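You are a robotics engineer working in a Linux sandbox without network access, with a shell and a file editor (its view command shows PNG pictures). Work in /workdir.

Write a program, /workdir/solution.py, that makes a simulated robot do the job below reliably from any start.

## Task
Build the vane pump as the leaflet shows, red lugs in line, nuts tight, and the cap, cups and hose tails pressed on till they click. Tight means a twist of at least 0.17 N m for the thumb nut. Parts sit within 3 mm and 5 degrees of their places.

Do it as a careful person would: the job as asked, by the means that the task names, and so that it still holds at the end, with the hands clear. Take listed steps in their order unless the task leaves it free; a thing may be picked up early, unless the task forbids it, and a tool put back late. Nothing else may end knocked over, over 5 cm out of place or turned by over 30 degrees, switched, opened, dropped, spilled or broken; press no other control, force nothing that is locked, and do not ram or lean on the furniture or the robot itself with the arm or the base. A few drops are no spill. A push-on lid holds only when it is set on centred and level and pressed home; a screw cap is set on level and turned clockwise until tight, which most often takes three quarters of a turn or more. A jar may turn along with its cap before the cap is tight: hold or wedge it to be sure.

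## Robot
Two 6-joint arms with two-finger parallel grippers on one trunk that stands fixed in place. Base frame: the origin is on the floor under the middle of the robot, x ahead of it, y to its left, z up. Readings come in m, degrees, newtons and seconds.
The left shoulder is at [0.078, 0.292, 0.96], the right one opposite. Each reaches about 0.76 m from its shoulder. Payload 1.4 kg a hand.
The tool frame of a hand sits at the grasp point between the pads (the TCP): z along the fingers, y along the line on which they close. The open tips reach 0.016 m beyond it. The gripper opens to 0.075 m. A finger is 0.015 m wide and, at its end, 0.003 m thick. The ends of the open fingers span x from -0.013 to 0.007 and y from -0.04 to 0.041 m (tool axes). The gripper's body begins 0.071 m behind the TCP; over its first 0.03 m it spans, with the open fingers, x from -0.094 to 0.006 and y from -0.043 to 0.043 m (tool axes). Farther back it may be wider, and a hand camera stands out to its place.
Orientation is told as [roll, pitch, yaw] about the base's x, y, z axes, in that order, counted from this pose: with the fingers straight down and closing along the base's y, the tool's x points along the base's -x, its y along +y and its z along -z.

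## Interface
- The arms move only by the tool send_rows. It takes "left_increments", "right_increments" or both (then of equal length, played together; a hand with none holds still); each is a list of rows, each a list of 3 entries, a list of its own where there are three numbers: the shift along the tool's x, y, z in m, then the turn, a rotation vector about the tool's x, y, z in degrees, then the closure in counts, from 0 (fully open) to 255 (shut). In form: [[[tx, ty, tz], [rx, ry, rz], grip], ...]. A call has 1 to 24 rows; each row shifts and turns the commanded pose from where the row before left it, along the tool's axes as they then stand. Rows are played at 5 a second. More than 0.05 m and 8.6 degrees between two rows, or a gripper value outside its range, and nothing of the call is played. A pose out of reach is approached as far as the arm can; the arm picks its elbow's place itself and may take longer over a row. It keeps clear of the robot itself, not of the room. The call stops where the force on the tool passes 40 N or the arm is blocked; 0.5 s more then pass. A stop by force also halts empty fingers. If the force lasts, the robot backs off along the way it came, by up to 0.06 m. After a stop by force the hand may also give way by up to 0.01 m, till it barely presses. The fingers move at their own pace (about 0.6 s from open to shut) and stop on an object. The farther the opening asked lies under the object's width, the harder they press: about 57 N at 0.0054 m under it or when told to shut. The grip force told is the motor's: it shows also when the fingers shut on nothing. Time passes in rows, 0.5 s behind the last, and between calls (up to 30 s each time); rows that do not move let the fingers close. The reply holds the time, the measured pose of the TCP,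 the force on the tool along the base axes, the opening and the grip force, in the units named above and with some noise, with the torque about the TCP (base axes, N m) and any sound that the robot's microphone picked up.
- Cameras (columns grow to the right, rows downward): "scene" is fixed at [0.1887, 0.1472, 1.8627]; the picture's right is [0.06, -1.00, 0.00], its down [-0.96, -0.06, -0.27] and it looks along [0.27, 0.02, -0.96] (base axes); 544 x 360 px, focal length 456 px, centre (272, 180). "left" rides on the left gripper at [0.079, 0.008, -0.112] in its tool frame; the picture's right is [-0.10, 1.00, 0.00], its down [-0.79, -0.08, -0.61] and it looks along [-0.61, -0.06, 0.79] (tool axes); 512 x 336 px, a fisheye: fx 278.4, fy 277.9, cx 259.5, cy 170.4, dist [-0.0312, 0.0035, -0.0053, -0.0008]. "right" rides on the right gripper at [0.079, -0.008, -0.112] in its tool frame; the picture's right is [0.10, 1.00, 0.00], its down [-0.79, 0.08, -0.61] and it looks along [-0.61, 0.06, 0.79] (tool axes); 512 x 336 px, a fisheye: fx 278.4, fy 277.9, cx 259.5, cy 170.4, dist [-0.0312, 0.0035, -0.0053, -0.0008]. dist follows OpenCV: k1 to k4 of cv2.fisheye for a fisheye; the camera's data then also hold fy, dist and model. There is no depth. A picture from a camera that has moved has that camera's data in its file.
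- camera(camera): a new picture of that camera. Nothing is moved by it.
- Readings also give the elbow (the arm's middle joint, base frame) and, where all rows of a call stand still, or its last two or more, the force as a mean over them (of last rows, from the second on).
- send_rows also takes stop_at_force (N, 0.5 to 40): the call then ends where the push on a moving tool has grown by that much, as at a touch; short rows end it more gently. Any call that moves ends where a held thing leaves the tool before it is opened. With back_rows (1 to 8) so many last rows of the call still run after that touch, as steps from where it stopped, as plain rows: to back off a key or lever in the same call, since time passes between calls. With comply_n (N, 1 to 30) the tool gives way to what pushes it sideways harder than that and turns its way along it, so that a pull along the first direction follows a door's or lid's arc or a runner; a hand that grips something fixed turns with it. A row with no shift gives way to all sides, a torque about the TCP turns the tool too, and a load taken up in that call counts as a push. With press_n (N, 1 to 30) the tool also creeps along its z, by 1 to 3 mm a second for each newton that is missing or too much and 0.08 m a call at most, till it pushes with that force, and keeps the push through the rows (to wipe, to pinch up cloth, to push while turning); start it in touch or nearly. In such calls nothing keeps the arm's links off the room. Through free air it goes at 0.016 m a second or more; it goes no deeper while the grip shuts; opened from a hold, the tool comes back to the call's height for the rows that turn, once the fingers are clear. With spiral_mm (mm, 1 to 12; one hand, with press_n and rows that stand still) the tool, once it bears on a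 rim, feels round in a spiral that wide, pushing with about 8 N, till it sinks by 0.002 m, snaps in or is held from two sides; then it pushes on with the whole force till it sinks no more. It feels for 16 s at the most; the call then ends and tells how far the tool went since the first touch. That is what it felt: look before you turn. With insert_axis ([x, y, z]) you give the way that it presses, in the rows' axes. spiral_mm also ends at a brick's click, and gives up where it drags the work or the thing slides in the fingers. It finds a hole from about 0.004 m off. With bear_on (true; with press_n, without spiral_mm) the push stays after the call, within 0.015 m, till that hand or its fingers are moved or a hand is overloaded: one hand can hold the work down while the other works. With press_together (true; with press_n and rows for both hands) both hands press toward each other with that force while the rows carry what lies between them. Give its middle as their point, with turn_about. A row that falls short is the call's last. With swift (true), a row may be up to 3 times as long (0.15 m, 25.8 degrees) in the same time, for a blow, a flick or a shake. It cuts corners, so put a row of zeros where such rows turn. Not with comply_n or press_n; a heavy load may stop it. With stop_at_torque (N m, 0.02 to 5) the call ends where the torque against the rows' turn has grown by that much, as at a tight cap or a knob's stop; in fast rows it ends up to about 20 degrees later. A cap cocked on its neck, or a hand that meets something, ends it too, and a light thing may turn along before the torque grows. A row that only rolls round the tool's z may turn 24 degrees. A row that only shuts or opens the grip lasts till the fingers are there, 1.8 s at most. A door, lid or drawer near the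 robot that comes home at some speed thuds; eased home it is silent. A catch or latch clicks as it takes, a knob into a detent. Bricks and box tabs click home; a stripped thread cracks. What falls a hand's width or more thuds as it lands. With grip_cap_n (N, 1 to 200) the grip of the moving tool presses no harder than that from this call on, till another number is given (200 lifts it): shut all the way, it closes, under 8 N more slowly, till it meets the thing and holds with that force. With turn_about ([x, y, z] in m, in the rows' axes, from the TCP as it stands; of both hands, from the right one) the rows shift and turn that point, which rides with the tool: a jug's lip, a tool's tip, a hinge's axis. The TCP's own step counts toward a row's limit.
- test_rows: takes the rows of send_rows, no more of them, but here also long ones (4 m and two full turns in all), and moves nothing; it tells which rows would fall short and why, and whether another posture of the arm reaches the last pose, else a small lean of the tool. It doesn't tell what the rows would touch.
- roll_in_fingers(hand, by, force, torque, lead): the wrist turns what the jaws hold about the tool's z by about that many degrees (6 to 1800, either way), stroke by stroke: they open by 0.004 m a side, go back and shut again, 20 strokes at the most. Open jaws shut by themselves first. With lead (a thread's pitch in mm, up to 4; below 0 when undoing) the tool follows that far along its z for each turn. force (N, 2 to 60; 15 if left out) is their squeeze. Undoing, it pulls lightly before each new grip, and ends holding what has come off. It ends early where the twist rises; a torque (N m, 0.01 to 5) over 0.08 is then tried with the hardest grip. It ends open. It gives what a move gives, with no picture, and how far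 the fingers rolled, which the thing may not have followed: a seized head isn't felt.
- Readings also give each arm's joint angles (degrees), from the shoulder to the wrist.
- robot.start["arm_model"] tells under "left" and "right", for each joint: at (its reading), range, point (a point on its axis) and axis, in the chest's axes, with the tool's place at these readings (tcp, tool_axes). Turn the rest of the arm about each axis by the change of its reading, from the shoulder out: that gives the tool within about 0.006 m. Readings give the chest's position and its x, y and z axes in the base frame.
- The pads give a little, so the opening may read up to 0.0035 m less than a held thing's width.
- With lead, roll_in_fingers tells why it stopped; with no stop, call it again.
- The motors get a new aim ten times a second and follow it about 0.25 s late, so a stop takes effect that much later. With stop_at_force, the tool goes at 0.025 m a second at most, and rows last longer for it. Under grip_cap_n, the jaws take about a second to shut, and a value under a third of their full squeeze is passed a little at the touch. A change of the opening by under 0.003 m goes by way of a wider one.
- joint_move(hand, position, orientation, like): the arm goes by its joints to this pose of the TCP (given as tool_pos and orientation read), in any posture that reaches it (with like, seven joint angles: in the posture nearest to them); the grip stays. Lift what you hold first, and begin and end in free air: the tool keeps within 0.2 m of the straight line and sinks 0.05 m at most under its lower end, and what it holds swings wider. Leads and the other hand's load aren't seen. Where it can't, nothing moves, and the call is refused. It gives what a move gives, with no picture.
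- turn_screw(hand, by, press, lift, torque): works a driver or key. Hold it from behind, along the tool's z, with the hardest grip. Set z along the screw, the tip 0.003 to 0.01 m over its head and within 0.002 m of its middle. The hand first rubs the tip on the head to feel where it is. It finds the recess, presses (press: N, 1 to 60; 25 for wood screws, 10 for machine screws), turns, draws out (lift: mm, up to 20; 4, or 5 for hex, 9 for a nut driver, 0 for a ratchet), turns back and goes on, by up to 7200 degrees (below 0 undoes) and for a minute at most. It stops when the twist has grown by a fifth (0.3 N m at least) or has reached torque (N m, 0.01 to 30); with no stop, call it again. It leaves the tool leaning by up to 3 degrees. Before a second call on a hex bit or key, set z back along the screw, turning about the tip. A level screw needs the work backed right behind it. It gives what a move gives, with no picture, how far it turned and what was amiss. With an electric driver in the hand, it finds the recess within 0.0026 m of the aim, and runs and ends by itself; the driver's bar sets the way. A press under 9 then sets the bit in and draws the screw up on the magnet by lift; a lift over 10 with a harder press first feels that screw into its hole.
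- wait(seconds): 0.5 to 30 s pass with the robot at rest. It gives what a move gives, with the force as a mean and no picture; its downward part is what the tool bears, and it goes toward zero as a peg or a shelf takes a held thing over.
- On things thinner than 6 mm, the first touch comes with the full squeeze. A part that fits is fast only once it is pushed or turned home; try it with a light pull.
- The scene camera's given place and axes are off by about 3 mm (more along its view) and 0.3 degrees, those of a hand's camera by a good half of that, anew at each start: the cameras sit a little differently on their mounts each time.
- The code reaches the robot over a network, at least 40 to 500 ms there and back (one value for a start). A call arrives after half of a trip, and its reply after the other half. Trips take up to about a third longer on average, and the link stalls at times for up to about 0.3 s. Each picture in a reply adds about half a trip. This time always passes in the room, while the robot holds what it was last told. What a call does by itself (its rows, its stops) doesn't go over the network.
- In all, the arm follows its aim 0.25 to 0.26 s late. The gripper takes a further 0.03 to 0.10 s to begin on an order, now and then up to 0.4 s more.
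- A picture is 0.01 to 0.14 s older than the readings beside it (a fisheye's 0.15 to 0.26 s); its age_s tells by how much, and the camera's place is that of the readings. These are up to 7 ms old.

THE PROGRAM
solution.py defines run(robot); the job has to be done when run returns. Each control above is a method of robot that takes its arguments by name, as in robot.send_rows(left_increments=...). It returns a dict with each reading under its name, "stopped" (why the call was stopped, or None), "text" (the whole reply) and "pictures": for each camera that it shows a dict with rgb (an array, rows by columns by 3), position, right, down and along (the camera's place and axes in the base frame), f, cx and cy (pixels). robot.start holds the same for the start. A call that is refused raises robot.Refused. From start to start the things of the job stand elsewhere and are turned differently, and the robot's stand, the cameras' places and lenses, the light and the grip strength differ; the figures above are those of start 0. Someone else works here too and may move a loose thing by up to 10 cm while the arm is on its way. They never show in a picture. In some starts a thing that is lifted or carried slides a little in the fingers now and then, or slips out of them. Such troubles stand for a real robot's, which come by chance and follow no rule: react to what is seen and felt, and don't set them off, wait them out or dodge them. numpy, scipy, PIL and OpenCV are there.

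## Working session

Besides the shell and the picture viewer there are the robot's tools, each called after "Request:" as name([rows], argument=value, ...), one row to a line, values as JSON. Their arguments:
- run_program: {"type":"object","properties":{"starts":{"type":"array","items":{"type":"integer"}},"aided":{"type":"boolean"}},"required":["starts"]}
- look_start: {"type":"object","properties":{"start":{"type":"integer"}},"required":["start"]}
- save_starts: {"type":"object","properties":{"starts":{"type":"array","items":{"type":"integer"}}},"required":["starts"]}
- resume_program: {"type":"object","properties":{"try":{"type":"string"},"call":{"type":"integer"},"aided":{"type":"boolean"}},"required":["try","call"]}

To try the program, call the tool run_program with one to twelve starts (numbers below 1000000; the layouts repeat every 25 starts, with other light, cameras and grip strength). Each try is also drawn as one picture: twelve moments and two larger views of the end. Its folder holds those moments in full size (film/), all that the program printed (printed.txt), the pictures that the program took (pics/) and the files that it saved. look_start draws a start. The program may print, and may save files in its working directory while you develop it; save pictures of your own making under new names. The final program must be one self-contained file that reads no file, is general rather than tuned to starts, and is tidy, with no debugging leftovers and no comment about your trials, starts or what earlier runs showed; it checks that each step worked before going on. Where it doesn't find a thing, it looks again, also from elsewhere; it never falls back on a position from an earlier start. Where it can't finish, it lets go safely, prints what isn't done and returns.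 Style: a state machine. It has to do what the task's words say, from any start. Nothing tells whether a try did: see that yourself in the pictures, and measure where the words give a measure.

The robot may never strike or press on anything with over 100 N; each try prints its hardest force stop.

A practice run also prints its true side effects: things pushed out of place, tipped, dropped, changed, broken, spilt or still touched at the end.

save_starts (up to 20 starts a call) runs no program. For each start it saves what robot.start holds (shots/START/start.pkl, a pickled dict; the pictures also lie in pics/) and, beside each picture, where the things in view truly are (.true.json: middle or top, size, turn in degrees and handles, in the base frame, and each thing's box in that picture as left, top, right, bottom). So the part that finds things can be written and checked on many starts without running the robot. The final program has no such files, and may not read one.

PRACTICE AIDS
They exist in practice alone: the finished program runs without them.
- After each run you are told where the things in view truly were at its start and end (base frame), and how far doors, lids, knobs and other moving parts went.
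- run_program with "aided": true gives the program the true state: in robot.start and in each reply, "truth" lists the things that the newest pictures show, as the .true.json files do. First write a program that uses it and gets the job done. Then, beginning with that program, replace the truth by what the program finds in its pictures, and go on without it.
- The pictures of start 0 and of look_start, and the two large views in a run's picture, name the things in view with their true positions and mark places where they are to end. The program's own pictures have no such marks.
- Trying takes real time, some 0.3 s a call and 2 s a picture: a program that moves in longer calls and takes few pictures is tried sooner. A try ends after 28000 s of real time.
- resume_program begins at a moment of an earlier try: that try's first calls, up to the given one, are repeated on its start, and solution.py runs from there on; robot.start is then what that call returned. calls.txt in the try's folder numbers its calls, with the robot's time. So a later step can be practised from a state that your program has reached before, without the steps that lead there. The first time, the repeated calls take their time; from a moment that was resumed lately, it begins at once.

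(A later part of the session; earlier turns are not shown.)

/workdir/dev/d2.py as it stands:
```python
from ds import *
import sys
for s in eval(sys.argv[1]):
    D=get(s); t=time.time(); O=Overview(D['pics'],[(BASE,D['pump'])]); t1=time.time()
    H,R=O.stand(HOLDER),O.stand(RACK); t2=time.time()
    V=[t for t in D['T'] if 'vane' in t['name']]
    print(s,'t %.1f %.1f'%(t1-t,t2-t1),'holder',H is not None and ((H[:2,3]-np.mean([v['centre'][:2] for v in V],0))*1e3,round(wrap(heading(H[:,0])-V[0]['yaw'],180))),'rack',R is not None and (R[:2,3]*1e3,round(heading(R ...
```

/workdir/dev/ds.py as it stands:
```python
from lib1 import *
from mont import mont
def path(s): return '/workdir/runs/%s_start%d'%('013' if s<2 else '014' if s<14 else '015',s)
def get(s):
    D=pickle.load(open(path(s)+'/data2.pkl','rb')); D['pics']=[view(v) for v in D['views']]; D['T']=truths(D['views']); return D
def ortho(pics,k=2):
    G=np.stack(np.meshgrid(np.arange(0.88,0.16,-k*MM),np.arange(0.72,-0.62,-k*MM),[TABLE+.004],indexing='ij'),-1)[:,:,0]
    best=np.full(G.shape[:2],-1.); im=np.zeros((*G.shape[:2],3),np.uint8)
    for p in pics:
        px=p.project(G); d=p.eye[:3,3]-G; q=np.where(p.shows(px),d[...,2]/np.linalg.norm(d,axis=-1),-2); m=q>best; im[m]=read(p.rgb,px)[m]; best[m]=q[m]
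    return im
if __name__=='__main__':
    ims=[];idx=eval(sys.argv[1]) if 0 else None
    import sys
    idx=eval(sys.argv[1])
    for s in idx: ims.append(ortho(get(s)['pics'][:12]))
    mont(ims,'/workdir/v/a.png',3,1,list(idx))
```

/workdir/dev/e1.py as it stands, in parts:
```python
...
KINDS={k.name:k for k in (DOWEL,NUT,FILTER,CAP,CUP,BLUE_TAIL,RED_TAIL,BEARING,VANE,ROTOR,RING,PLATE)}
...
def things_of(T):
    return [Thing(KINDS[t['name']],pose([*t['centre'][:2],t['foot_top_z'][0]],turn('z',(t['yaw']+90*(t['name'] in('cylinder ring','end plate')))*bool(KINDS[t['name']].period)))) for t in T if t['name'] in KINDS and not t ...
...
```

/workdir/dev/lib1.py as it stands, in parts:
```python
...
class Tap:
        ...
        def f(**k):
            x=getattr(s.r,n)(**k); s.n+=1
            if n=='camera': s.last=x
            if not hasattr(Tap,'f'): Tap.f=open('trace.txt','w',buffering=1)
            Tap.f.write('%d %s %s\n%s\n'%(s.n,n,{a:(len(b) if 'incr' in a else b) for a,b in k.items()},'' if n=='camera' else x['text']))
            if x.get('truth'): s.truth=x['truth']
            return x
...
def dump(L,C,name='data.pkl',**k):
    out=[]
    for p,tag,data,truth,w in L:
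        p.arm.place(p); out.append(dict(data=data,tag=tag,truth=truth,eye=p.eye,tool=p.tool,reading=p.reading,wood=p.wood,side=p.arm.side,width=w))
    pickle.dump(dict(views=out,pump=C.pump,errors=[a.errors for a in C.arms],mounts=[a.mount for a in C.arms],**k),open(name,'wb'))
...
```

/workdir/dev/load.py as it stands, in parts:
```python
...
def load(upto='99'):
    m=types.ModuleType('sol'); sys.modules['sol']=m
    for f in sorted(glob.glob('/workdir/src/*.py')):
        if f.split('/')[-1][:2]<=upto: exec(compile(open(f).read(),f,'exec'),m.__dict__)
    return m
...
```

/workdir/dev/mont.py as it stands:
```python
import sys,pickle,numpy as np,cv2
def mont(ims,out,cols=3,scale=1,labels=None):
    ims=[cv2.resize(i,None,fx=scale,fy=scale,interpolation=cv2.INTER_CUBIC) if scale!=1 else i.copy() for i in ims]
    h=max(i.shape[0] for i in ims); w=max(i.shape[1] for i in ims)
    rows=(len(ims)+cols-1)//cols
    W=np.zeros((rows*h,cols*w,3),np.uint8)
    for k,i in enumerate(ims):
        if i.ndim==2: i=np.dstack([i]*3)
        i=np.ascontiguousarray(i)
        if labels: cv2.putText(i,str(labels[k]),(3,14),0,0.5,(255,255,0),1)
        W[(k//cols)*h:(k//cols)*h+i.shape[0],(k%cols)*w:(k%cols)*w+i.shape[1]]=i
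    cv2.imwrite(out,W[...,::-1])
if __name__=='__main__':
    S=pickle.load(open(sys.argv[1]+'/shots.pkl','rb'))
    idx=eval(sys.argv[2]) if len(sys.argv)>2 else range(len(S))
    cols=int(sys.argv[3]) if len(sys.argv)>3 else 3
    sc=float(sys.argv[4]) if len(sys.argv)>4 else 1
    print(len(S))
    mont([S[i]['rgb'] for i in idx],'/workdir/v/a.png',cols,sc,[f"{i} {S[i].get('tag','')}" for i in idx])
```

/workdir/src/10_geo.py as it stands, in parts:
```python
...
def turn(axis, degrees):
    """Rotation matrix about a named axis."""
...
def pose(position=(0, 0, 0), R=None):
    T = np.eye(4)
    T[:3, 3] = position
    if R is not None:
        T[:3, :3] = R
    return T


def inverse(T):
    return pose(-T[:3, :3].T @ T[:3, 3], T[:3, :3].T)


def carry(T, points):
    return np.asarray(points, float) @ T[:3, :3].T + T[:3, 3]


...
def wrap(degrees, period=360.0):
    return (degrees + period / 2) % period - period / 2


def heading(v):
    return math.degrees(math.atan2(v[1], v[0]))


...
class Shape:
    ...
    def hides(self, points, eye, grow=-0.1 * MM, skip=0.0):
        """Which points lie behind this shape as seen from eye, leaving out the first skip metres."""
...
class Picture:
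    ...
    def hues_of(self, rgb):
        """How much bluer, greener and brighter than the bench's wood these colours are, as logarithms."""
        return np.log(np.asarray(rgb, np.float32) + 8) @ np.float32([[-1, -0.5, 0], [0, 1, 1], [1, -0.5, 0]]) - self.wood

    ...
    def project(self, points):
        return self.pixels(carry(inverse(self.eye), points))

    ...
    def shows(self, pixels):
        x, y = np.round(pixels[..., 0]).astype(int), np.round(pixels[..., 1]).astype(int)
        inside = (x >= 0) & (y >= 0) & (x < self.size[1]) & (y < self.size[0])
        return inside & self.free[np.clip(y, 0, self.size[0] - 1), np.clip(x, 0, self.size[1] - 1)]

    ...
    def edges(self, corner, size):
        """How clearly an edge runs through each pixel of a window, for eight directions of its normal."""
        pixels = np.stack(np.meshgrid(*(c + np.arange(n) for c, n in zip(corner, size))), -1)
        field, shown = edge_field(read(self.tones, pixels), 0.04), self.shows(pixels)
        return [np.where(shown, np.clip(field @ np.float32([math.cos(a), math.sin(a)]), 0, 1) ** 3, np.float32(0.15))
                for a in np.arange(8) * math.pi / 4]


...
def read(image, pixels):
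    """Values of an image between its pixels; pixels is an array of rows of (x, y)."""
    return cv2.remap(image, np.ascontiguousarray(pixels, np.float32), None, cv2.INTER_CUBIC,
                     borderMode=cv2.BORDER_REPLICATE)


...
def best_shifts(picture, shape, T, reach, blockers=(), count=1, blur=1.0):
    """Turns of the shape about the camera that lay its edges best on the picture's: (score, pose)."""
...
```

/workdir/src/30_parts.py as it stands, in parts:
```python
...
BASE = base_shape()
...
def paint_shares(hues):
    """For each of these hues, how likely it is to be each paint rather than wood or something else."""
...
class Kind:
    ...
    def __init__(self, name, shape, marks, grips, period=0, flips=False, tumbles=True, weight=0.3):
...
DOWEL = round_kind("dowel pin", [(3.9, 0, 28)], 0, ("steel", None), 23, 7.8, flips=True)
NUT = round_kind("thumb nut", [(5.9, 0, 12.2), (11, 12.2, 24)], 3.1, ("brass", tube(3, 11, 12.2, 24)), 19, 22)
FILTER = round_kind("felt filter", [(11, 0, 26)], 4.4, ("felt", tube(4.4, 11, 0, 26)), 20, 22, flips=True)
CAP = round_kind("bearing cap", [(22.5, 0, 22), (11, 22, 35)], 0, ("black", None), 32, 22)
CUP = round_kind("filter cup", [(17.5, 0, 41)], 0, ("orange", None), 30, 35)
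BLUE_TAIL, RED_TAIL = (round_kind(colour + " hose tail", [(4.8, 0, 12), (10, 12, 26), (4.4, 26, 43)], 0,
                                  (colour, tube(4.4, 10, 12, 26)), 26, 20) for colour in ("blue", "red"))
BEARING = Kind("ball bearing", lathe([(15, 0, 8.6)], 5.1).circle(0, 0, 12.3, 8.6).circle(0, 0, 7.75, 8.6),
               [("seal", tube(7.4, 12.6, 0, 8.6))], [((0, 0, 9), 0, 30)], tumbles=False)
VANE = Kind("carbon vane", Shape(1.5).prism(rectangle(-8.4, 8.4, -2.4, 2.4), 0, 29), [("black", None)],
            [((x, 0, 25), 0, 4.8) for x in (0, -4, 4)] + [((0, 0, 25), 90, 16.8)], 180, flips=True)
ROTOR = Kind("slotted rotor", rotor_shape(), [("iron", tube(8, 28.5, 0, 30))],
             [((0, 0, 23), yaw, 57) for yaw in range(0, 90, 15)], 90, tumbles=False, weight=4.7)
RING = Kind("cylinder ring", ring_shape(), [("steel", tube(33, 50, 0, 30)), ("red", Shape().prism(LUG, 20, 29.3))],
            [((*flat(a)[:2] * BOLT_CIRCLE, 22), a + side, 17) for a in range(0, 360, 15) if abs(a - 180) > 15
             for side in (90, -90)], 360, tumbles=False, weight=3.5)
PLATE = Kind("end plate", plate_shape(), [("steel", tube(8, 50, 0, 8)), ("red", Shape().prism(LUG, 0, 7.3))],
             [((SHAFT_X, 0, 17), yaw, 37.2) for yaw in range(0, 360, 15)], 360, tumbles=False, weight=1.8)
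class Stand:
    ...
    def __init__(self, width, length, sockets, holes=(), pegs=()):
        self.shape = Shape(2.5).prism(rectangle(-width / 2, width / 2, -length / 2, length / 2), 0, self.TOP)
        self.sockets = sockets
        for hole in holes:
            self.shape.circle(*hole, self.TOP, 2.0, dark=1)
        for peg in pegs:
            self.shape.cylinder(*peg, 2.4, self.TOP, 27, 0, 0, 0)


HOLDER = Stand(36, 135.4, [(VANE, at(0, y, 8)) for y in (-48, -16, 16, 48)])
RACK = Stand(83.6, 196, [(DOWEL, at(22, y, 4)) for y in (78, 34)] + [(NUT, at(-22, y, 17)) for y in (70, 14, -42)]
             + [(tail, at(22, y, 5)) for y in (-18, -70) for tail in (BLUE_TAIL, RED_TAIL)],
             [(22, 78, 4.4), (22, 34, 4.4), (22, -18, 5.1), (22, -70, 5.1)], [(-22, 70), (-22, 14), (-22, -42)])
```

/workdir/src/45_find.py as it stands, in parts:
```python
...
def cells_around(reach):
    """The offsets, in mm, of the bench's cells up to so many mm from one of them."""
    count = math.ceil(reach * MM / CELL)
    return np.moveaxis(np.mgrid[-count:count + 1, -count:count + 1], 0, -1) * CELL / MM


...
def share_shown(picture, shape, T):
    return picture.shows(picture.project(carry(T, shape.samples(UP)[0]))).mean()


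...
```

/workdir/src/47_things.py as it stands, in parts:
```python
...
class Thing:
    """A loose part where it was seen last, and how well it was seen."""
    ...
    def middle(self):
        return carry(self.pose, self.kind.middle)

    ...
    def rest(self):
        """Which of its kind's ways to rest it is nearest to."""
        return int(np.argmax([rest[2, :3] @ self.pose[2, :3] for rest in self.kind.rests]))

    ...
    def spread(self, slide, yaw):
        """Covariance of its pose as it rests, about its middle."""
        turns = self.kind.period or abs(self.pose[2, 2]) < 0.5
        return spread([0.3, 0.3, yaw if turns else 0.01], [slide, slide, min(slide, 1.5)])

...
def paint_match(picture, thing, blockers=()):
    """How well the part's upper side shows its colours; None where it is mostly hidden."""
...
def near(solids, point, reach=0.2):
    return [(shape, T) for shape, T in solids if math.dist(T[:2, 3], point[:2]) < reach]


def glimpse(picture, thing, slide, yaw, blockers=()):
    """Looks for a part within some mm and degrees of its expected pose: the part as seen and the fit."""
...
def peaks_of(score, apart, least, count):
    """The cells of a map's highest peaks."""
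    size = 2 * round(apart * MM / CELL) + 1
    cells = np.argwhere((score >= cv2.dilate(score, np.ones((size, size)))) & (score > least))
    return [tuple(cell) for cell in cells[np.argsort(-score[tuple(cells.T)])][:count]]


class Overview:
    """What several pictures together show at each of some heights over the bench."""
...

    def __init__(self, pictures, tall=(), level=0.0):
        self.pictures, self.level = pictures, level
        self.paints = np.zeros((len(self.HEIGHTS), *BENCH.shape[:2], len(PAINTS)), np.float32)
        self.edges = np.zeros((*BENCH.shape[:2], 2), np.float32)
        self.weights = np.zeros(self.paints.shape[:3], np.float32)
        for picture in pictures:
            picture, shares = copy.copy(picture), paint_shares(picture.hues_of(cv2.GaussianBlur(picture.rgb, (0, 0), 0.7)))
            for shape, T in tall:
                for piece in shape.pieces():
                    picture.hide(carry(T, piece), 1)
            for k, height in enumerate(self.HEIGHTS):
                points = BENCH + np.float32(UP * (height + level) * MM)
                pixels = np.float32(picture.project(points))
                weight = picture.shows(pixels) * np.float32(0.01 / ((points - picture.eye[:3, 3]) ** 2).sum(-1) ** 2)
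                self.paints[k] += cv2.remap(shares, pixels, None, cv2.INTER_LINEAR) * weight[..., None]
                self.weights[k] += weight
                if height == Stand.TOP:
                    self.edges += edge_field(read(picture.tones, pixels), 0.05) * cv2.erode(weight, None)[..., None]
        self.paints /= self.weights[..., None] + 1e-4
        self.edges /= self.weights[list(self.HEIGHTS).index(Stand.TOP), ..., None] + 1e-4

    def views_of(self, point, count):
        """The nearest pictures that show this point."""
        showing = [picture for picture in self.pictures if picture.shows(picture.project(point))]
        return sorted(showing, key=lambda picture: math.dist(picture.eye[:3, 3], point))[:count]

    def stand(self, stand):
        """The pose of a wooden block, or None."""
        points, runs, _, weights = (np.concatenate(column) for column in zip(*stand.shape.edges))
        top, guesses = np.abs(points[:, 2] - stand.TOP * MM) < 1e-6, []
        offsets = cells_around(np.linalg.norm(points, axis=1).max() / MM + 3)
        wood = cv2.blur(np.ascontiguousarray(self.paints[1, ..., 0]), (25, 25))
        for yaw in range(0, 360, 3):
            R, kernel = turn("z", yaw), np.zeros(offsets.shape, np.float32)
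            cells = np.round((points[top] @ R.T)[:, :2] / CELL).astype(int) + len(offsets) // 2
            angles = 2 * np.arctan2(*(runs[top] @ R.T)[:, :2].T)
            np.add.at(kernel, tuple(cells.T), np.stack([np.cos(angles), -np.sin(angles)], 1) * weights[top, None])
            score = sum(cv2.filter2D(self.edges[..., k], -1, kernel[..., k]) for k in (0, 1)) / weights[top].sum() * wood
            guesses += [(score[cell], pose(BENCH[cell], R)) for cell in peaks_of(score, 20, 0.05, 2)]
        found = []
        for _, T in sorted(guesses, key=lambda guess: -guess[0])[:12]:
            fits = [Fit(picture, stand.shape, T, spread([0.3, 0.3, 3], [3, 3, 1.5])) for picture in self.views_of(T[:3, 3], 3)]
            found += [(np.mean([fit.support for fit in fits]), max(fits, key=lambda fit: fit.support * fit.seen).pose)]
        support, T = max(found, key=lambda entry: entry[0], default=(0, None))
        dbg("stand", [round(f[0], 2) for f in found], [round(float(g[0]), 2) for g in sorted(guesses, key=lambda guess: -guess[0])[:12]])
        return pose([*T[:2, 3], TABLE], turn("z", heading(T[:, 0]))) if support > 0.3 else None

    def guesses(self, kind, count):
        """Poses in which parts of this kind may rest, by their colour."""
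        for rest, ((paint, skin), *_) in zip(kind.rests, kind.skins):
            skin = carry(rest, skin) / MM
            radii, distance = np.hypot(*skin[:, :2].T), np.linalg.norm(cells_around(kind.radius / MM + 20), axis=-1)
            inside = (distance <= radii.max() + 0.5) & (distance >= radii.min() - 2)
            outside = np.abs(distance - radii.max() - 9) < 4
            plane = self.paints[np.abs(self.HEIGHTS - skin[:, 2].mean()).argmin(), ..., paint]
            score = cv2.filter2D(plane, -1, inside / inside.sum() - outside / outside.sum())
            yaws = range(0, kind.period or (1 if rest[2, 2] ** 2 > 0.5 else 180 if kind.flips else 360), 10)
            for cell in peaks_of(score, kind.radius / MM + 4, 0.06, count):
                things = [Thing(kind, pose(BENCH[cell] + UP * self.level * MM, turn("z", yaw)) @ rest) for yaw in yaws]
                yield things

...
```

```bash
cd /workdir; python - <<'E'
p='src/47_things.py'; s=open(p).read()
s=s.replace("angles = 2 * np.arctan2(*(runs[top] @ R.T)[:, :2].T)","angles = 2 * np.arctan2(*(runs[top] @ R.T).T[1::-1])")
s=s.replace("[round(f[0], 2) for f in found], [round(float(g[0]), 2) for g in sorted(guesses, key=lambda guess: -guess[0])[:12]]","np.array([f[0] for f in found]), np.array([g[0] for g in sorted(guesses, key=lambda guess: -guess[0])[:12]])")
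open(p,'w').write(s)
E
cd dev; python d2.py 'range(0,25,3)'
```

```text
stand [0.8  0.8  0.47 0.47 0.37 0.37 0.33 0.33 0.3  0.3  0.47 0.47] [0.4  0.4  0.36 0.36 0.36 0.36 0.36 0.36 0.35 0.35 0.35 0.35]
stand [0.77 0.6  0.77 0.65 0.47 0.41 0.3  0.41 0.41 0.24 0.28 0.23] [0.48 0.37 0.37 0.31 0.28 0.28 0.28 0.28 0.24 0.24 0.24 0.24]
0 t 2.6 6.6 holder (array([-1.65, -1.98]), 1) rack (array([ 469.18, -160.77]), 0)
stand [0.75 0.75 0.26 0.26 0.34 0.34 0.75 0.75 0.26 0.26 0.34 0.34] [0.41 0.41 0.4  0.4  0.39 0.39 0.36 0.36 0.36 0.36 0.36 0.36]
stand [0.73 0.54 0.73 0.73 0.54 0.54 0.28 0.3  0.62 0.57 0.36 0.26] [0.48 0.37 0.37 0.35 0.29 0.29 0.28 0.28 0.24 0.24 0.23 0.22]
3 t 2.6 6.2 holder (array([1.53, 1.57]), 0) rack (array([ 363.03, -319.18]), 0)
stand [0.36 0.36 0.39 0.39 0.69 0.69 0.31 0.31 0.25 0.25 0.23 0.23] [0.39 0.39 0.38 0.38 0.36 0.36 0.36 0.36 0.35 0.35 0.35 0.35]
stand [0.68 0.68 0.48 0.68 0.33 0.47 0.4  0.4  0.26 0.23 0.24 0.18] [0.44 0.36 0.33 0.31 0.29 0.28 0.27 0.26 0.25 0.24 0.24 0.22]
6 t 3.4 7.9 holder (array([-2.05, -0.6 ]), 0) rack (array([ 463.84, -211.19]), 0)
stand [0.39 0.39 0.29 0.29 0.34 0.34 0.37 0.37 0.35 0.35 0.32 0.32] [0.42 0.42 0.41 0.41 0.41 0.41 0.4  0.4  0.39 0.39 0.39 0.39]
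stand [0.75 0.75 0.5  0.75 0.33 0.3  0.32 0.5  0.45 0.31 0.25 0.23] [0.5  0.4  0.37 0.35 0.31 0.31 0.3  0.3  0.28 0.28 0.25 0.24]
9 t 3.7 7.2 holder (array([-152.62, -555.57]), 9) rack (array([ 366.26, -209.74]), 0)
stand [0.38 0.38 0.34 0.34 0.78 0.78 0.37 0.37 0.29 0.29 0.3  0.3 ] [0.43 0.43 0.41 0.41 0.41 0.41 0.41 0.41 0.4  0.4  0.39 0.39]
stand [0.77 0.77 0.61 0.77 0.6  0.33 0.33 0.23 0.33 0.33 0.19 0.3 ] [0.5  0.39 0.38 0.36 0.32 0.32 0.28 0.27 0.26 0.26 0.26 0.25]
12 t 4.1 7.8 holder (array([-0.14,  1.01]), 0) rack (array([ 417.41, -158.14]), 0)
stand [0.36 0.36 0.31 0.31 0.32 0.32 0.73 0.73 0.35 0.35 0.73 0.73] [0.41 0.41 0.41 0.41 0.4  0.4  0.4  0.4  0.39 0.39 0.39 0.39]
stand [0.68 0.68 0.68 0.47 0.31 0.47 0.27 0.28 0.29 0.43 0.24 0.29] [0.5  0.36 0.36 0.34 0.32 0.28 0.28 0.27 0.27 0.26 0.25 0.22]
15 t 4.3 8.9 holder (array([ 0.01, -0.72]), 0) rack (array([ 366.96, -310.71]), 0)
stand [0.34 0.34 0.36 0.36 0.28 0.28 0.73 0.73 0.3  0.3  0.74 0.74] [0.4  0.4  0.39 0.39 0.38 0.38 0.36 0.36 0.35 0.35 0.34 0.34]
stand [0.73 0.73 0.71 0.53 0.52 0.53 0.31 0.31 0.42 0.3  0.21 0.31] [0.49 0.35 0.33 0.33 0.29 0.26 0.25 0.25 0.25 0.24 0.22 0.22]
18 t 4.1 10.4 holder (array([1.62, 0.32]), 0) rack (array([ 365.27, -307.97]), 0)
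stand [0.35 0.35 0.33 0.33 0.32 0.32 0.33 0.33 0.31 0.31 0.33 0.33] [0.42 0.42 0.42 0.42 0.4  0.4  0.39 0.39 0.37 0.37 0.36 0.36]
stand [0.69 0.6  0.45 0.7  0.36 0.41 0.46 0.37 0.25 0.48 0.28 0.34] [0.55 0.39 0.38 0.37 0.32 0.28 0.28 0.27 0.25 0.25 0.24 0.23]
21 t 4.1 8.0 holder (array([  32.54, -552.66]), 2) rack (array([ 368.32, -210.28]), 0)
stand [0.72 0.72 0.28 0.28 0.38 0.38 0.67 0.67 0.3  0.3  0.27 0.27] [0.41 0.41 0.39 0.39 0.39 0.39 0.39 0.39 0.39 0.39 0.38 0.38]
stand [0.67 0.46 0.67 0.57 0.41 0.41 0.39 0.21 0.25 0.23 0.19 0.2 ] [0.47 0.36 0.36 0.35 0.31 0.3  0.27 0.26 0.26 0.25 0.25 0.24]
24 t 4.7 8.7 holder (array([1.2 , 1.34]), 0) rack (array([ 364.59, -159.3 ]), 0)
```

```bash
cd /workdir; python - <<'E'
p='src/47_things.py'; s=open(p).read()
a=s.index('    def stand(self'); b=s.index('    def guesses(self')
s=s[:a]+'''    def plane(self, paint, height):
        return np.ascontiguousarray(self.paints[np.abs(self.HEIGHTS - height / MM).argmin(), ..., paint])

    def stand(self, stand):
        """The pose of a wooden block, found by its upper edges and what it holds, or None."""
        points, runs, _, weights = (np.concatenate(column) for column in zip(*stand.shape.edges))
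        top, guesses = np.abs(points[:, 2] - stand.TOP * MM) < 1e-6, []
        offsets = cells_around(np.linalg.norm(points, axis=1).max() / MM + 3)
        wood = cv2.blur(self.plane(0, stand.TOP * MM), (25, 25))
        held = [(self.plane(kind.marks[0][0], T[2, 3] + 0.7 * kind.height), T[:3, 3]) for kind, T in stand.sockets]
        for R in (turn("z", yaw) for yaw in range(0, 180, 4)):
            kernel = np.zeros(offsets.shape, np.float32)
            cells = np.round((points[top] @ R.T)[:, :2] / CELL).astype(int) + len(offsets) // 2
            angles = 2 * np.arctan2(*(runs[top] @ R.T).T[1::-1])
            np.add.at(kernel, tuple(cells.T), np.stack([np.cos(angles), -np.sin(angles)], 1) * weights[top, None])
            score = sum(cv2.filter2D(self.edges[..., k], -1, kernel[..., k]) for k in (0, 1)) / weights[top].sum()
            for plane, place in held:
                score += np.roll(plane, -np.round((R @ place)[:2] / CELL).astype(int), (0, 1)) / len(held) / 2
            guesses += [(score[cell] * wood[cell], pose(BENCH[cell], R)) for cell in peaks_of(score * wood, 20, 0.1, 2)]
        found = []
        for (_, T), half in itertools.product(sorted(guesses, key=lambda guess: -guess[0])[:5], (0, 180)):
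            fits = [Fit(picture, stand.shape, T @ at(0, 0, 0, half), spread([0.3, 0.3, 3], [3, 3, 1.5]))
                    for picture in self.views_of(T[:3, 3], 3)]
            found.append((np.mean([fit.support for fit in fits]), max(fits, key=lambda fit: fit.support * fit.seen).pose))
        support, T = max(found, key=lambda entry: entry[0], default=(0, None))
        dbg("stand", np.array([f[0] for f in found]), np.array([g[0] for g in sorted(guesses, key=lambda guess: -guess[0])[:5]]))
        return pose([*T[:2, 3], TABLE], turn("z", heading(T[:, 0]))) if support > 0.45 else None

'''+s[b:]
s=s.replace("plane = self.paints[np.abs(self.HEIGHTS - skin[:, 2].mean()).argmin(), ..., paint]","plane = self.plane(paint, skin[:, 2].mean() * MM)")
open(p,'w').write(s)
E
cd dev; cat > d2.py <<'E'
from ds import *
import sys
for s in eval(sys.argv[1]):
    D=get(s); t=time.time(); O=Overview(D['pics'],[(BASE,D['pump'])]); t1=time.time()
    H,R=O.stand(HOLDER),O.stand(RACK); t2=time.time()
    V=[t for t in D['T'] if 'vane' in t['name']]
    print(s,'t %.1f %.1f'%(t1-t,t2-t1),'holder',H is not None and ((H[:2,3]-np.mean([v['centre'][:2] for v in V],0))*1e3,round(wrap(heading(H[:,0])-V[0]['yaw'],180))),'rack',R is not None and ((R-D['pump'])[:2,3]*1e3,round(heading(R[:,0]))))
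    pickle.dump((H,R),open('../v/stands%d.pkl'%s,'wb'))
E
export OMP_NUM_THREADS=1 OPENBLAS_NUM_THREADS=1; python d2.py 'range(0,25,2)' > ../v/l0.txt & python d2.py 'range(1,25,2)' > ../v/l1.txt; wait; cat ../v/l0.txt ../v/l1.txt | grep -v ^stand; head -12 ../v/l0.txt
```

```text
0 t 4.9 4.2 holder (array([-0.52, -0.1 ]), 1) rack (array([ -80.59, -254.67]), 0)
2 t 4.4 4.0 holder (array([2.58, 0.59]), -1) rack (array([ -55.59, -257.32]), 12)
4 t 4.2 4.3 holder (array([1.45, 2.62]), 0) rack (array([ -61.14, -272.99]), 5)
6 t 4.0 4.2 holder (array([-2.04, -0.59]), 0) rack (array([ -84.2 , -255.06]), 0)
8 t 4.0 3.9 holder (array([-0.45, -1.23]), 1) rack (array([ -82.78, -254.96]), 0)
10 t 4.4 5.1 holder (array([ 0.43, -2.82]), 0) rack (array([ -81.95, -253.33]), 0)
12 t 4.0 4.0 holder (array([-0.14,  1.03]), 0) rack (array([ -82.86, -253.38]), 0)
14 t 4.9 4.2 holder (array([-1.85,  1.91]), 1) rack (array([  22.75, -277.1 ]), -17)
16 t 3.9 3.7 holder (array([-1.65, -1.25]), 0) rack (array([ -89.86, -272.02]), 1)
18 t 4.1 3.9 holder (array([1.64, 0.25]), 0) rack (array([ -84.99, -256.15]), 0)
20 t 3.9 3.8 holder (array([-3.59,  1.57]), 0) rack (array([ -91.81, -282.83]), -10)
22 t 3.9 4.3 holder (array([ 0.55, -1.23]), 0) rack (array([ -83.36, -254.32]), 0)
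24 t 4.6 4.7 holder (array([1.18, 1.39]), 0) rack (array([ -85.51, -253.12]), 0)
1 t 5.2 4.5 holder (array([-1.57, -2.49]), 0) rack (array([ -82.9 , -255.16]), 0)
3 t 4.2 4.3 holder (array([1.52, 1.59]), 0) rack (array([ -88.5 , -265.46]), 0)
5 t 4.1 3.7 holder (array([-0.42,  0.14]), 0) rack (array([ -84.71, -249.12]), 12)
7 t 4.2 3.9 holder (array([-2.41, -2.36]), 1) rack (array([ -81.7 , -255.87]), 1)
9 t 4.2 4.3 holder (array([-1.74, -0.16]), 0) rack (array([ -82.83, -254.59]), 0)
11 t 4.5 4.6 holder (array([ 1.22, -0.74]), 0) rack (array([ -83.15, -254.08]), 0)
13 t 4.0 3.8 holder (array([0.25, 0.38]), 1) rack (array([ -76.6 , -243.15]), 3)
15 t 4.4 4.3 holder (array([ 0.01, -0.75]), 0) rack (array([ -82.93, -254.64]), 0)
17 t 4.0 3.6 holder (array([-2.38,  0.92]), 0) rack (array([ -82.75, -255.44]), 0)
19 t 4.1 3.8 holder (array([ 2.11, -1.37]), -1) rack (array([ -85.45, -251.23]), -2)
21 t 3.8 4.2 holder (array([ 0.08, -2.29]), 0) rack (array([ -82.61, -254.19]), 0)
23 t 3.8 3.8 holder (array([-1.45, -0.22]), 0) rack (array([ -82.45, -255.66]), 0)
stand [0.81 0.81 0.49 0.49 0.7  0.7  0.47 0.47 0.47 0.47] [0.61 0.51 0.51 0.46 0.42]
stand [0.77 0.6  0.77 0.35 0.41 0.35 0.39 0.56 0.27 0.25] [0.48 0.3  0.28 0.26 0.23]
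0 t 4.9 4.2 holder (array([-0.52, -0.1 ]), 1) rack (array([ -80.59, -254.67]), 0)
stand [0.85 0.85 0.79 0.79 0.85 0.85 0.45 0.45 0.56 0.56] [0.62 0.59 0.53 0.53 0.47]
stand [0.66 0.52 0.66 0.52 0.25 0.25 0.32 0.27 0.16 0.17] [0.42 0.28 0.26 0.25 0.25]
2 t 4.4 4.0 holder (array([2.58, 0.59]), -1) rack (array([ -55.59, -257.32]), 12)
stand [0.75 0.75 0.75 0.75 0.63 0.63 0.48 0.48 0.37 0.37] [0.52 0.52 0.41 0.39 0.37]
stand [0.78 0.62 0.78 0.6  0.73 0.5  0.37 0.34 0.1  0.1 ] [0.51 0.34 0.3  0.27 0.25]
4 t 4.2 4.3 holder (array([1.45, 2.62]), 0) rack (array([ -61.14, -272.99]), 5)
stand [0.69 0.69 0.69 0.69 0.43 0.43 0.32 0.32 0.43 0.43] [0.58 0.57 0.47 0.43 0.41]
stand [0.68 0.48 0.57 0.36 0.33 0.57 0.26 0.23 0.08 0.09] [0.44 0.3  0.28 0.27 0.23]
6 t 4.0 4.2 holder (array([-2.04, -0.59]), 0) rack (array([ -84.2 , -255.06]), 0)
```

```bash
cd /workdir; python - <<'E'
p='src/47_things.py'; s=open(p).read()
a=s.index('    def guesses(self'); 
s=s[:a]+'''    def guesses(self, kind, stands, count):
        """Where a part of this kind may rest, by its colour: for each place, the part in its different turns."""
        floor = np.zeros(BENCH.shape[:2])
        for stand, T in stands:
            floor[(np.abs(carry(inverse(T), BENCH)[..., :2]) < stand.half).all(-1)] = stand.TOP * MM
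            yield from ([Thing(kind, T @ place)] for each, place in stand.sockets if each is kind)
        distance = np.linalg.norm(cells_around(kind.radius / MM + 20), axis=-1)
        for rest, ((paint, skin), *_) in zip(kind.rests, kind.skins):
            skin = carry(rest, skin)
            radii = np.hypot(*skin[:, :2].T) / MM
            inside = (distance <= min(radii.max(), kind.radius / MM) + 0.5) & (distance >= radii.min() - 2)
            outside = np.abs(distance - radii.max() - 9) < 4
            score = sum((floor == level) * cv2.filter2D(self.plane(paint, skin[:, 2].mean() + level), -1,
                                                        inside / inside.sum() - outside / outside.sum())
                        for level in np.unique(floor))
            period = kind.period or (1 if rest[2, 2] ** 2 > 0.5 else 180 if kind.flips else 360)
            for cell in peaks_of(score, kind.radius / MM + 4, 0.06, count):
                yield [Thing(kind, pose(BENCH[cell] + UP * floor[cell], turn("z", yaw)) @ rest, score[cell])
                       for yaw in range(0, period, 12)]

    def judged(self, turns, blockers):
        """The best of these guesses at one part, refined and scored in the nearest pictures."""
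        blockers = near(blockers, turns[0].middle)
        views = list(itertools.islice((picture for picture in self.views_of(turns[0].middle, 8)
                                       if share_shown(picture, *turns[0].solid) > 0.7
                                       and paint_match(picture, turns[0], blockers) is not None), 3))
        if len(turns) > 1:
            turns.sort(key=lambda thing: -sum(best_shifts(picture, *thing.solid, 4)[0][0] * (paint_match(picture, thing) or 0)
                                              for picture in views[:2]))
        best = Thing(turns[0].kind, turns[0].pose)
        for thing in turns[:2] if views else ():
            seen = [glimpse(picture, thing, 3, 6, blockers)[0] for picture in views]
            thing = max(seen, key=lambda each: each.score)
            thing.score = float(np.mean([each.score for each in seen]))
            best = max(best, thing, key=lambda each: each.score)
        best.first = turns[0].score  # dbg
        return best
'''
s=s.replace("def __init__(self, pictures, tall=(), level=0.0):\n        self.pictures, self.level = pictures, level","def __init__(self, pictures, tall=()):\n        self.pictures = pictures").replace("(height + level) * MM","height * MM")
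open(p,'w').write(s)
p='src/30_parts.py'; s=open(p).read()
s=s.replace("        self.sockets = sockets\n","        self.half, self.sockets = np.array([width, length]) / 2 * MM, sockets\n")
open(p,'w').write(s)
E
cd dev; cat > d3.py <<'E'
from ds import *
import sys
CNT={RING:1,PLATE:1,ROTOR:1,CAP:1,CUP:2,BEARING:1,FILTER:2,NUT:3,BLUE_TAIL:1,RED_TAIL:1,VANE:4,DOWEL:2}
for s in eval(sys.argv[1]):
    D=get(s); O=Overview(D['pics'],[(BASE,D['pump'])]); H,R=pickle.load(open('../v/stands%d.pkl'%s,'rb')); st=[(HOLDER,H),(RACK,R)]; t=time.time()
    B=[(BASE,D['pump'])]+[(a.shape,T) for a,T in st]; out=[]
    for kind,n in CNT.items():
        t0=time.time(); L=[O.judged(g,B) for g in O.guesses(kind,st,2*n+3)]; L.sort(key=lambda t:-t.score)
        TT=[t for t in D['T'] if t['name']==kind.name]
        def tag(th):
            if not TT: return '?'
            t=min(TT,key=lambda t:math.dist(t['centre'],th.middle)); d=math.dist(t['centre'],th.middle)*1e3
            if d>15: return 'x(%d,%d)'%tuple(th.middle[:2]*1e3)
            y=' y%d'%wrap(heading(th.pose[:,0])-t['yaw']-90*(kind in(RING,PLATE)),kind.period) if kind.period else ''
            return 'OK%.0f%s'%(d,y)
        print(s,'%-14s'%kind.name,'%d/%d %.1fs'%(len(TT),n,time.time()-t0),' | '.join('%.2f/%.2f r%d %s'%(th.score,th.first,th.rest,tag(th)) for th in L[:n+3]))
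        out+=[(kind.name,th.pose,th.score,th.first,tag(th)) for th in L]
    pickle.dump(out,open('../v/cands%d.pkl'%s,'wb'))
E
export OMP_NUM_THREADS=1 OPENBLAS_NUM_THREADS=1; python d3.py '[0,1]' > ../v/l0.txt & python d3.py '[14,23]' > ../v/l1.txt; wait; cat ../v/l0.txt ../v/l1.txt
```

```text
0 cylinder ring  1/1 3.9s 0.83/0.72 r0 OK4 y0 | 0.16/0.25 r0 x(685,3) | 0.16/0.58 r0 x(593,479) | 0.16/0.24 r0 x(699,77)
0 end plate      1/1 3.1s 0.75/0.84 r0 OK5 y0 | 0.24/0.32 r0 x(876,734) | 0.22/0.30 r0 x(816,334) | 0.19/0.47 r0 x(780,738)
0 slotted rotor  1/1 0.9s 0.71/0.75 r0 OK3 y0 | 0.19/0.32 r0 x(156,602) | 0.18/0.34 r0 x(132,72) | 0.15/0.55 r0 x(565,-323)
0 bearing cap    0/1 2.7s 0.63/0.69 r0 ? | 0.37/0.44 r2 ? | 0.33/0.54 r1 ? | 0.30/0.45 r0 ?
0 filter cup     0/2 4.2s 0.57/0.62 r0 ? | 0.57/0.62 r1 ? | 0.46/0.38 r1 ? | 0.46/0.38 r0 ? | 0.38/0.65 r2 ?
0 ball bearing   1/1 0.4s 0.59/0.62 r0 OK1 | 0.09/0.08 r0 x(741,-213) | 0.08/0.20 r0 x(649,487) | 0.07/0.08 r0 x(742,-249)
0 felt filter    2/2 2.5s 0.78/0.69 r0 OK1 | 0.75/0.66 r0 OK1 | 0.64/0.57 r0 x(588,604) | 0.56/0.53 r0 x(656,605) | 0.54/0.67 r0 x(507,592)
0 thumb nut      3/3 5.3s 0.69/0.61 r0 OK3 | 0.65/0.75 r0 OK2 | 0.64/0.65 r2 OK2 | 0.43/0.58 r1 OK12 | 0.41/0.59 r1 OK6 | 0.40/0.44 r0 OK5
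0 blue hose tail 1/1 2.3s 0.55/0.39 r0 OK2 | 0.48/0.39 r1 OK1 | 0.45/0.48 r2 x(141,737) | 0.39/0.31 r1 x(159,701)
0 red hose tail  1/1 1.4s 0.35/0.39 r0 OK4 | 0.25/0.39 r1 OK8 | 0.12/0.49 r2 OK11 | 0.07/0.06 r0 x(917,-28)
0 carbon vane    4/4 4.6s 0.65/0.00 r0 OK1 y1 | 0.57/0.00 r0 OK1 y2 | 0.51/0.00 r0 OK1 y0 | 0.51/0.47 r1 x(144,79) | 0.50/0.00 r0 OK2 y0 | 0.49/0.46 r1 x(144,130) | 0.38/0.39 r0 x(389,395)
0 dowel pin      2/2 2.2s 0.75/0.70 r0 OK1 | 0.75/0.70 r0 OK2 | 0.54/0.55 r1 x(659,-12) | 0.50/0.55 r0 x(511,594) | 0.43/0.53 r0 x(501,593)
1 cylinder ring  1/1 3.3s 0.73/0.71 r0 OK4 y0 | 0.18/0.29 r0 x(838,681) | 0.17/0.27 r0 x(765,-173) | 0.16/0.29 r0 x(741,166)
1 end plate      1/1 3.5s 0.55/0.71 r0 OK9 y0 | 0.23/0.29 r0 x(830,677) | 0.19/0.29 r0 x(588,243) | 0.19/0.36 r0 x(769,163)
1 slotted rotor  1/1 0.9s 0.62/0.70 r0 OK5 y0 | 0.22/0.35 r0 x(759,-42) | 0.18/0.38 r0 x(129,-188) | 0.17/0.46 r0 x(140,658)
1 bearing cap    1/1 2.4s 0.51/0.56 r0 OK5 | 0.34/0.60 r2 x(546,363) | 0.30/0.52 r1 x(546,371) | 0.29/0.59 r0 x(556,366)
1 filter cup     2/2 3.7s 0.53/0.61 r0 OK4 | 0.52/0.61 r1 OK4 | 0.51/0.65 r0 OK6 | 0.50/0.65 r1 OK6 | 0.42/0.62 r2 OK7
1 ball bearing   1/1 0.5s 0.74/0.69 r0 OK5 | 0.15/0.12 r0 x(815,739) | 0.12/0.12 r0 x(848,311) | 0.10/0.18 r0 x(451,82)
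1 felt filter    2/2 1.9s 0.76/0.64 r0 OK4 | 0.71/0.70 r0 OK5 | 0.48/0.64 r0 x(505,539) | 0.45/0.53 r0 x(593,550) | 0.44/0.62 r0 x(446,542)
1 thumb nut      3/3 5.0s 0.62/0.71 r0 OK4 | 0.60/0.71 r0 OK4 | 0.52/0.56 r0 OK4 | 0.46/0.62 r1 OK9 | 0.41/0.53 r1 OK9 | 0.41/0.64 r1 OK7
1 blue hose tail 1/1 2.5s 0.45/0.50 r0 OK5 | 0.40/0.50 r1 OK7 | 0.32/0.08 r1 x(148,737) | 0.26/0.08 r0 x(147,740)
1 red hose tail  1/1 1.8s 0.49/0.34 r0 OK5 | 0.43/0.34 r1 OK7 | 0.19/0.41 r2 OK13 | 0.11/0.08 r1 x(782,738)
1 carbon vane    4/4 4.4s 0.50/0.00 r0 OK3 y-3 | 0.50/0.00 r0 OK3 y0 | 0.50/0.00 r0 OK6 y-1 | 0.47/0.52 r1 x(142,-224) | 0.41/0.70 r1 x(446,671) | 0.40/0.48 r1 x(142,-116) | 0.38/0.73 r1 x(444,613)
1 dowel pin      2/2 2.0s 0.72/0.66 r0 OK6 | 0.71/0.62 r0 OK7 | 0.45/0.50 r1 x(752,-199) | 0.42/0.51 r0 x(449,537) | 0.38/0.48 r0 x(513,536)
14 cylinder ring  1/1 2.8s 0.83/0.77 r0 OK2 y0 | 0.17/0.55 r0 x(581,335) | 0.15/0.31 r0 x(794,615) | 0.10/0.38 r0 x(189,424)
14 end plate      1/1 2.2s 0.80/0.84 r0 OK5 y0 | 0.27/0.45 r0 x(827,634) | 0.22/0.32 r0 x(705,187) | 0.08/0.43 r0 x(192,453)
14 slotted rotor  1/1 1.1s 0.68/0.62 r0 OK3 y0 | 0.21/0.35 r0 x(695,-35) | 0.16/0.39 r0 x(915,673) | 0.12/0.34 r0 x(138,-4)
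14 bearing cap    0/1 3.2s 0.50/0.59 r0 ? | 0.33/0.54 r2 ? | 0.28/0.38 r1 ? | 0.28/0.37 r2 ?
14 filter cup     0/2 4.0s 0.44/0.47 r1 ? | 0.44/0.47 r0 ? | 0.35/0.35 r0 ? | 0.34/0.35 r1 ? | 0.33/0.53 r2 ?
14 ball bearing   1/1 0.4s 0.82/0.65 r0 OK3 | 0.19/0.15 r0 x(768,706) | 0.13/0.16 r0 x(761,686) | 0.09/0.14 r0 x(371,-215)
14 felt filter    2/2 1.5s 0.67/0.61 r0 x(545,499) | 0.65/0.63 r0 OK2 | 0.65/0.63 r0 OK3 | 0.57/0.67 r0 x(453,489) | 0.49/0.69 r0 x(392,492)
14 thumb nut      3/3 4.6s 0.64/0.68 r0 OK3 | 0.59/0.69 r0 OK3 | 0.48/0.57 r0 OK2 | 0.46/0.67 r1 OK4 | 0.40/0.58 r1 OK9 | 0.33/0.56 r2 x(759,-303)
14 blue hose tail 1/1 2.4s 0.56/0.40 r0 OK2 | 0.48/0.40 r1 OK3 | 0.23/0.45 r2 OK11 | 0.13/0.16 r2 x(686,-94)
14 red hose tail  1/1 2.7s 0.42/0.26 r0 OK3 | 0.33/0.26 r1 OK3 | 0.32/0.20 r2 x(761,691) | 0.24/0.20 r1 x(747,680)
14 carbon vane    4/4 5.3s 0.69/0.00 r0 OK0 y-1 | 0.62/0.00 r0 OK4 y1 | 0.61/0.00 r0 OK3 y0 | 0.56/0.00 r0 OK3 y0 | 0.43/0.44 r1 x(170,301) | 0.42/0.46 r1 x(692,-294) | 0.40/0.82 r1 x(457,621)
14 dowel pin      2/2 1.9s 0.70/0.67 r0 OK3 | 0.39/0.58 r1 x(557,500) | 0.38/0.55 r0 x(391,484) | 0.36/0.78 r1 x(465,503) | 0.33/0.79 r1 x(397,499)
23 cylinder ring  1/1 3.4s 0.81/0.67 r0 OK4 y0 | 0.19/0.32 r0 x(795,611) | 0.17/0.26 r0 x(710,630) | 0.16/0.55 r0 x(637,332)
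23 end plate      1/1 2.6s 0.75/0.82 r0 OK3 y0 | 0.28/0.44 r0 x(831,634) | 0.23/0.31 r0 x(722,643) | 0.19/0.33 r0 x(712,179)
23 slotted rotor  1/1 0.9s 0.70/0.66 r0 OK2 y0 | 0.28/0.35 r0 x(699,-3) | 0.17/0.38 r0 x(916,672) | 0.13/0.55 r0 x(542,-210)
23 bearing cap    0/1 2.4s 0.61/0.64 r0 ? | 0.42/0.40 r2 ? | 0.29/0.40 r2 ? | 0.28/0.41 r1 ?
23 filter cup     0/2 3.7s 0.60/0.65 r0 ? | 0.60/0.65 r1 ? | 0.59/0.64 r0 ? | 0.58/0.64 r1 ? | 0.41/0.69 r2 ?
23 ball bearing   1/1 0.3s 0.82/0.67 r0 OK2 | 0.20/0.14 r0 x(776,710) | 0.12/0.14 r0 x(756,679) | 0.11/0.11 r0 x(774,737)
23 felt filter    2/2 2.1s 0.76/0.67 r0 OK4 | 0.71/0.60 r0 OK2 | 0.63/0.56 r0 x(547,498) | 0.55/0.64 r0 x(393,489) | 0.54/0.63 r0 x(457,489)
23 thumb nut      3/3 5.1s 0.69/0.67 r0 OK3 | 0.63/0.67 r0 OK2 | 0.55/0.69 r1 OK1 | 0.47/0.69 r1 OK11 | 0.46/0.57 r1 OK8 | 0.39/0.73 r2 OK2
23 blue hose tail 1/1 3.5s 0.53/0.37 r0 OK2 | 0.47/0.37 r1 OK1 | 0.20/0.53 r2 OK12 | 0.18/0.16 r0 x(715,27)
23 red hose tail  1/1 2.6s 0.34/0.38 r0 OK4 | 0.29/0.21 r2 x(760,694) | 0.27/0.10 r2 x(765,722) | 0.27/0.38 r1 OK8
23 carbon vane    4/4 4.9s 0.67/0.00 r0 OK1 y2 | 0.66/0.00 r0 OK2 y0 | 0.60/0.00 r0 OK1 y0 | 0.51/0.49 r1 x(148,95) | 0.40/0.77 r1 x(463,684) | 0.39/0.75 r1 x(464,563) | 0.38/0.43 r1 x(134,-92)
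23 dowel pin      2/2 2.1s 0.66/0.75 r0 OK2 | 0.59/0.75 r0 OK3 | 0.39/0.59 r1 x(555,499) | 0.38/0.65 r1 x(584,491) | 0.36/0.55 r0 x(396,483)
```

```bash
cd /workdir/dev; cat > d4.py <<'E'
from ds import *
import collections
from e1 import KINDS,things_of
ims=[]
for s,pts in ((14,[(545,499),(453,489),(392,492),(453,560),(613,-119),(607,-12)]),(0,[(588,604),(507,592),(656,605),(450,650),(398,53),(691,-173)])):
    D=get(s)
    for xy in pts:
        c=np.r_[np.array(xy)*MM,.755]; P=sorted([p for p in D['pics'] if p.shows(p.project(c))],key=lambda p:math.dist(p.eye[:3,3],c))
        for p in (P+P+P)[:2]:
            u=p.project(c); ims.append(cv2.resize(cv2.getRectSubPix(p.rgb,(70,70),tuple(map(float,u))),None,fx=3,fy=3,interpolation=cv2.INTER_CUBIC))
mont(ims,'/workdir/v/a.png',8,1)
out=collections.defaultdict(list)
for s in range(25):
    D=get(s)
    for t in things_of(D['T']):
        th=Thing(t.kind,t.pose); P=sorted([p for p in D['pics'] if share_shown(p,*th.solid)>.95],key=lambda p:math.dist(p.eye[:3,3],th.middle))[:2]
        for p in P:
            seen,f=glimpse(p,th,3,3)
            for k,(paint,skin) in enumerate(t.kind.skins[0]):
                ok=~t.kind.shape.hides(skin,carry(inverse(seen.pose),p.eye[:3,3]),-MM)
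                if ok.sum()<3: continue
                h=p.hues_of(read(p.rgb,p.project(carry(seen.pose,skin[ok]))[None]))[0]
                out[t.kind.name,k].append(np.r_[np.median(h,0),paint_shares(h)[:,paint].mean(),f.support])
for k,v in out.items(): print(k,len(v),*np.percentile(v,[3,50,97],0))
E
python d4.py
```

```text
('slotted rotor', 0) 50 [ 0.49 -0.06 -0.81  0.67  0.76] [ 0.53 -0.04 -0.58  0.74  0.85] [ 0.56 -0.03 -0.28  0.82  0.89]
('cylinder ring', 0) 50 [ 0.45 -0.04  0.15  0.84  0.83] [ 0.48 -0.03  0.27  0.86  0.91] [ 0.51 -0.02  0.42  0.88  0.96]
('cylinder ring', 1) 50 [-0.56 -0.45 -0.65  0.51  0.83] [-0.47 -0.4  -0.52  0.84  0.91] [-0.3  -0.28 -0.27  0.89  0.96]
('end plate', 0) 50 [ 0.45 -0.05  0.14  0.86  0.74] [ 0.48 -0.03  0.27  0.88  0.85] [ 0.52 -0.02  0.4   0.89  0.91]
('end plate', 1) 50 [-0.53 -0.42 -0.65  0.    0.74] [-0.37 -0.36 -0.45  0.83  0.85] [ 0.02 -0.14 -0.06  0.89  0.91]
('carbon vane', 0) 200 [-0.15 -0.07 -1.09  0.    0.49] [ 0.36 -0.04 -0.48  0.56  0.67] [ 0.48  0.02 -0.03  0.85  0.81]
('dowel pin', 0) 100 [ 0.31 -0.05 -0.15  0.85  0.5 ] [ 0.4  -0.03  0.11  0.89  0.77] [ 0.48 -0.02  0.76  0.9   0.87]
('ball bearing', 0) 50 [-0.45 -0.19 -0.51  0.81  0.54] [-0.32 -0.17 -0.32  0.88  0.84] [-0.13 -0.15 -0.11  0.9   0.96]
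('felt filter', 0) 100 [ 0.23 -0.01  0.27  0.75  0.73] [ 0.29 -0.    0.44  0.84  0.82] [0.32 0.01 0.57 0.87 0.92]
('thumb nut', 0) 146 [-0.5   0.17 -0.27  0.2   0.6 ] [-0.46  0.22 -0.05  0.85  0.72] [-0.13  0.23  0.67  0.89  0.81]
('blue hose tail', 0) 48 [ 0.61 -0.18 -0.84  0.34  0.6 ] [ 1.09 -0.15 -0.6   0.6   0.67] [ 1.26 -0.12 -0.37  0.73  0.79]
('red hose tail', 0) 44 [-0.77 -0.4  -1.13  0.16  0.59] [-0.65 -0.35 -0.91  0.56  0.65] [-0.39 -0.15 -0.59  0.67  0.73]
('bearing cap', 0) 24 [ 0.44 -0.07 -1.05  0.66  0.58] [ 0.47 -0.05 -0.86  0.86  0.65] [ 0.51 -0.04 -0.48  0.89  0.73]
('filter cup', 0) 22 [-0.84  0.18 -0.2   0.66  0.56] [-0.79  0.22  0.07  0.84  0.64] [-0.74  0.25  0.21  0.88  0.76]
```

View /workdir/v/a.png

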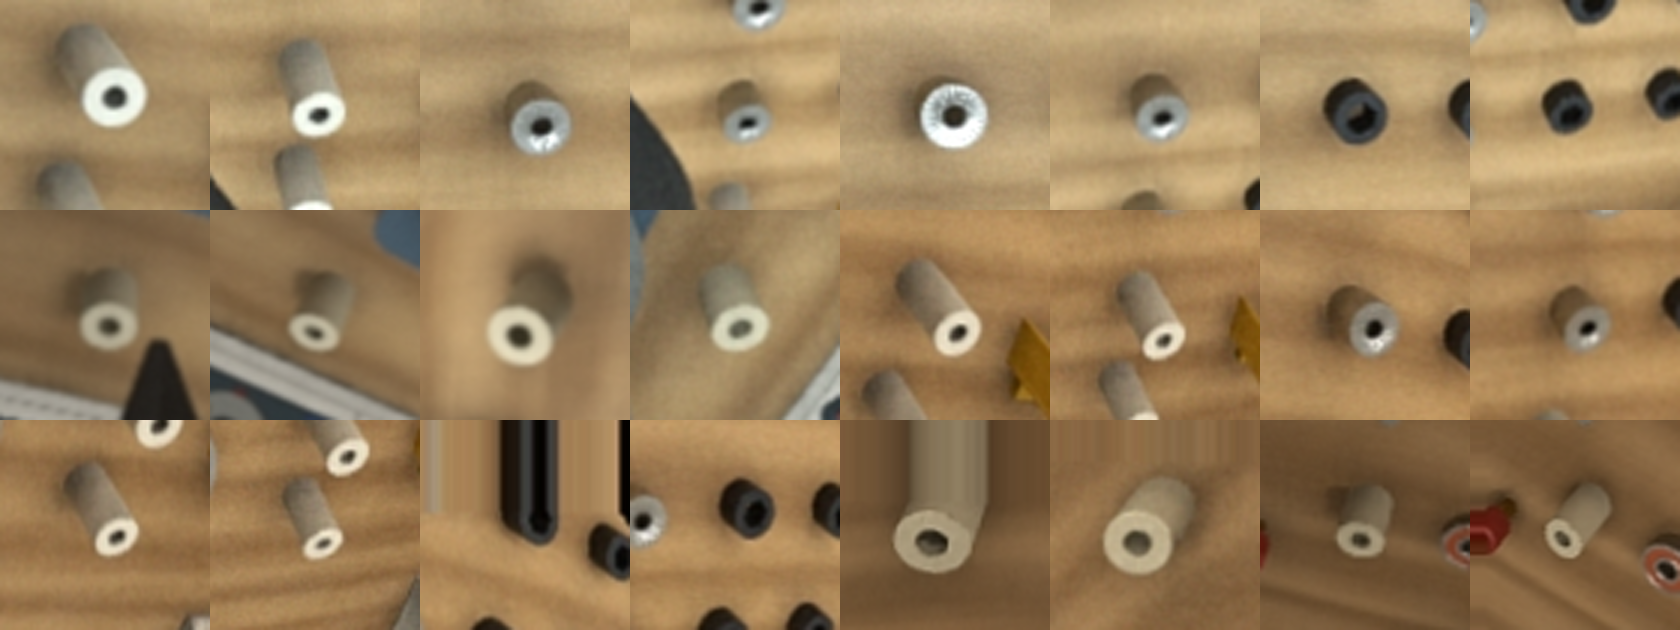

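```bash
cd /workdir/dev; python - <<'E'
from ds import *
ims=[]
for name,n in (('red hose tail',8),('blue hose tail',8),('filter cup',8),('bearing cap',8)):
    L=[]
    for s in range(25):
        D=get(s)
        for t in D['T']:
            if t['name']==name:
                c=np.array(t['centre'])
                for p in D['pics']:
                    u=p.project(c)
                    if p.shows(u+np.array([[0,0],[25,25],[-25,-25],[25,-25],[-25,25]])).all(): L.append((math.dist(p.eye[:3,3],c)-0.1*(t['tilt']>0),p.rgb,u,t['size'] if 'size' in t else t))
    L.sort(key=lambda x:x[0]); print(name,L[0][3])
    w=56 if 'tail' in name else 80
    for d,rgb,u,_ in L[:n]: ims.append(cv2.resize(cv2.getRectSubPix(rgb,(w,w),tuple(map(float,u))),(224,224),interpolation=cv2.INTER_CUBIC))
mont(ims,'/workdir/v/a.png',8,1)
E
```

```text
red hose tail [0.02, 0.02, 0.043]
blue hose tail [0.02, 0.02, 0.043]
filter cup [0.035, 0.035, 0.041]
bearing cap [0.045, 0.045, 0.035]
```

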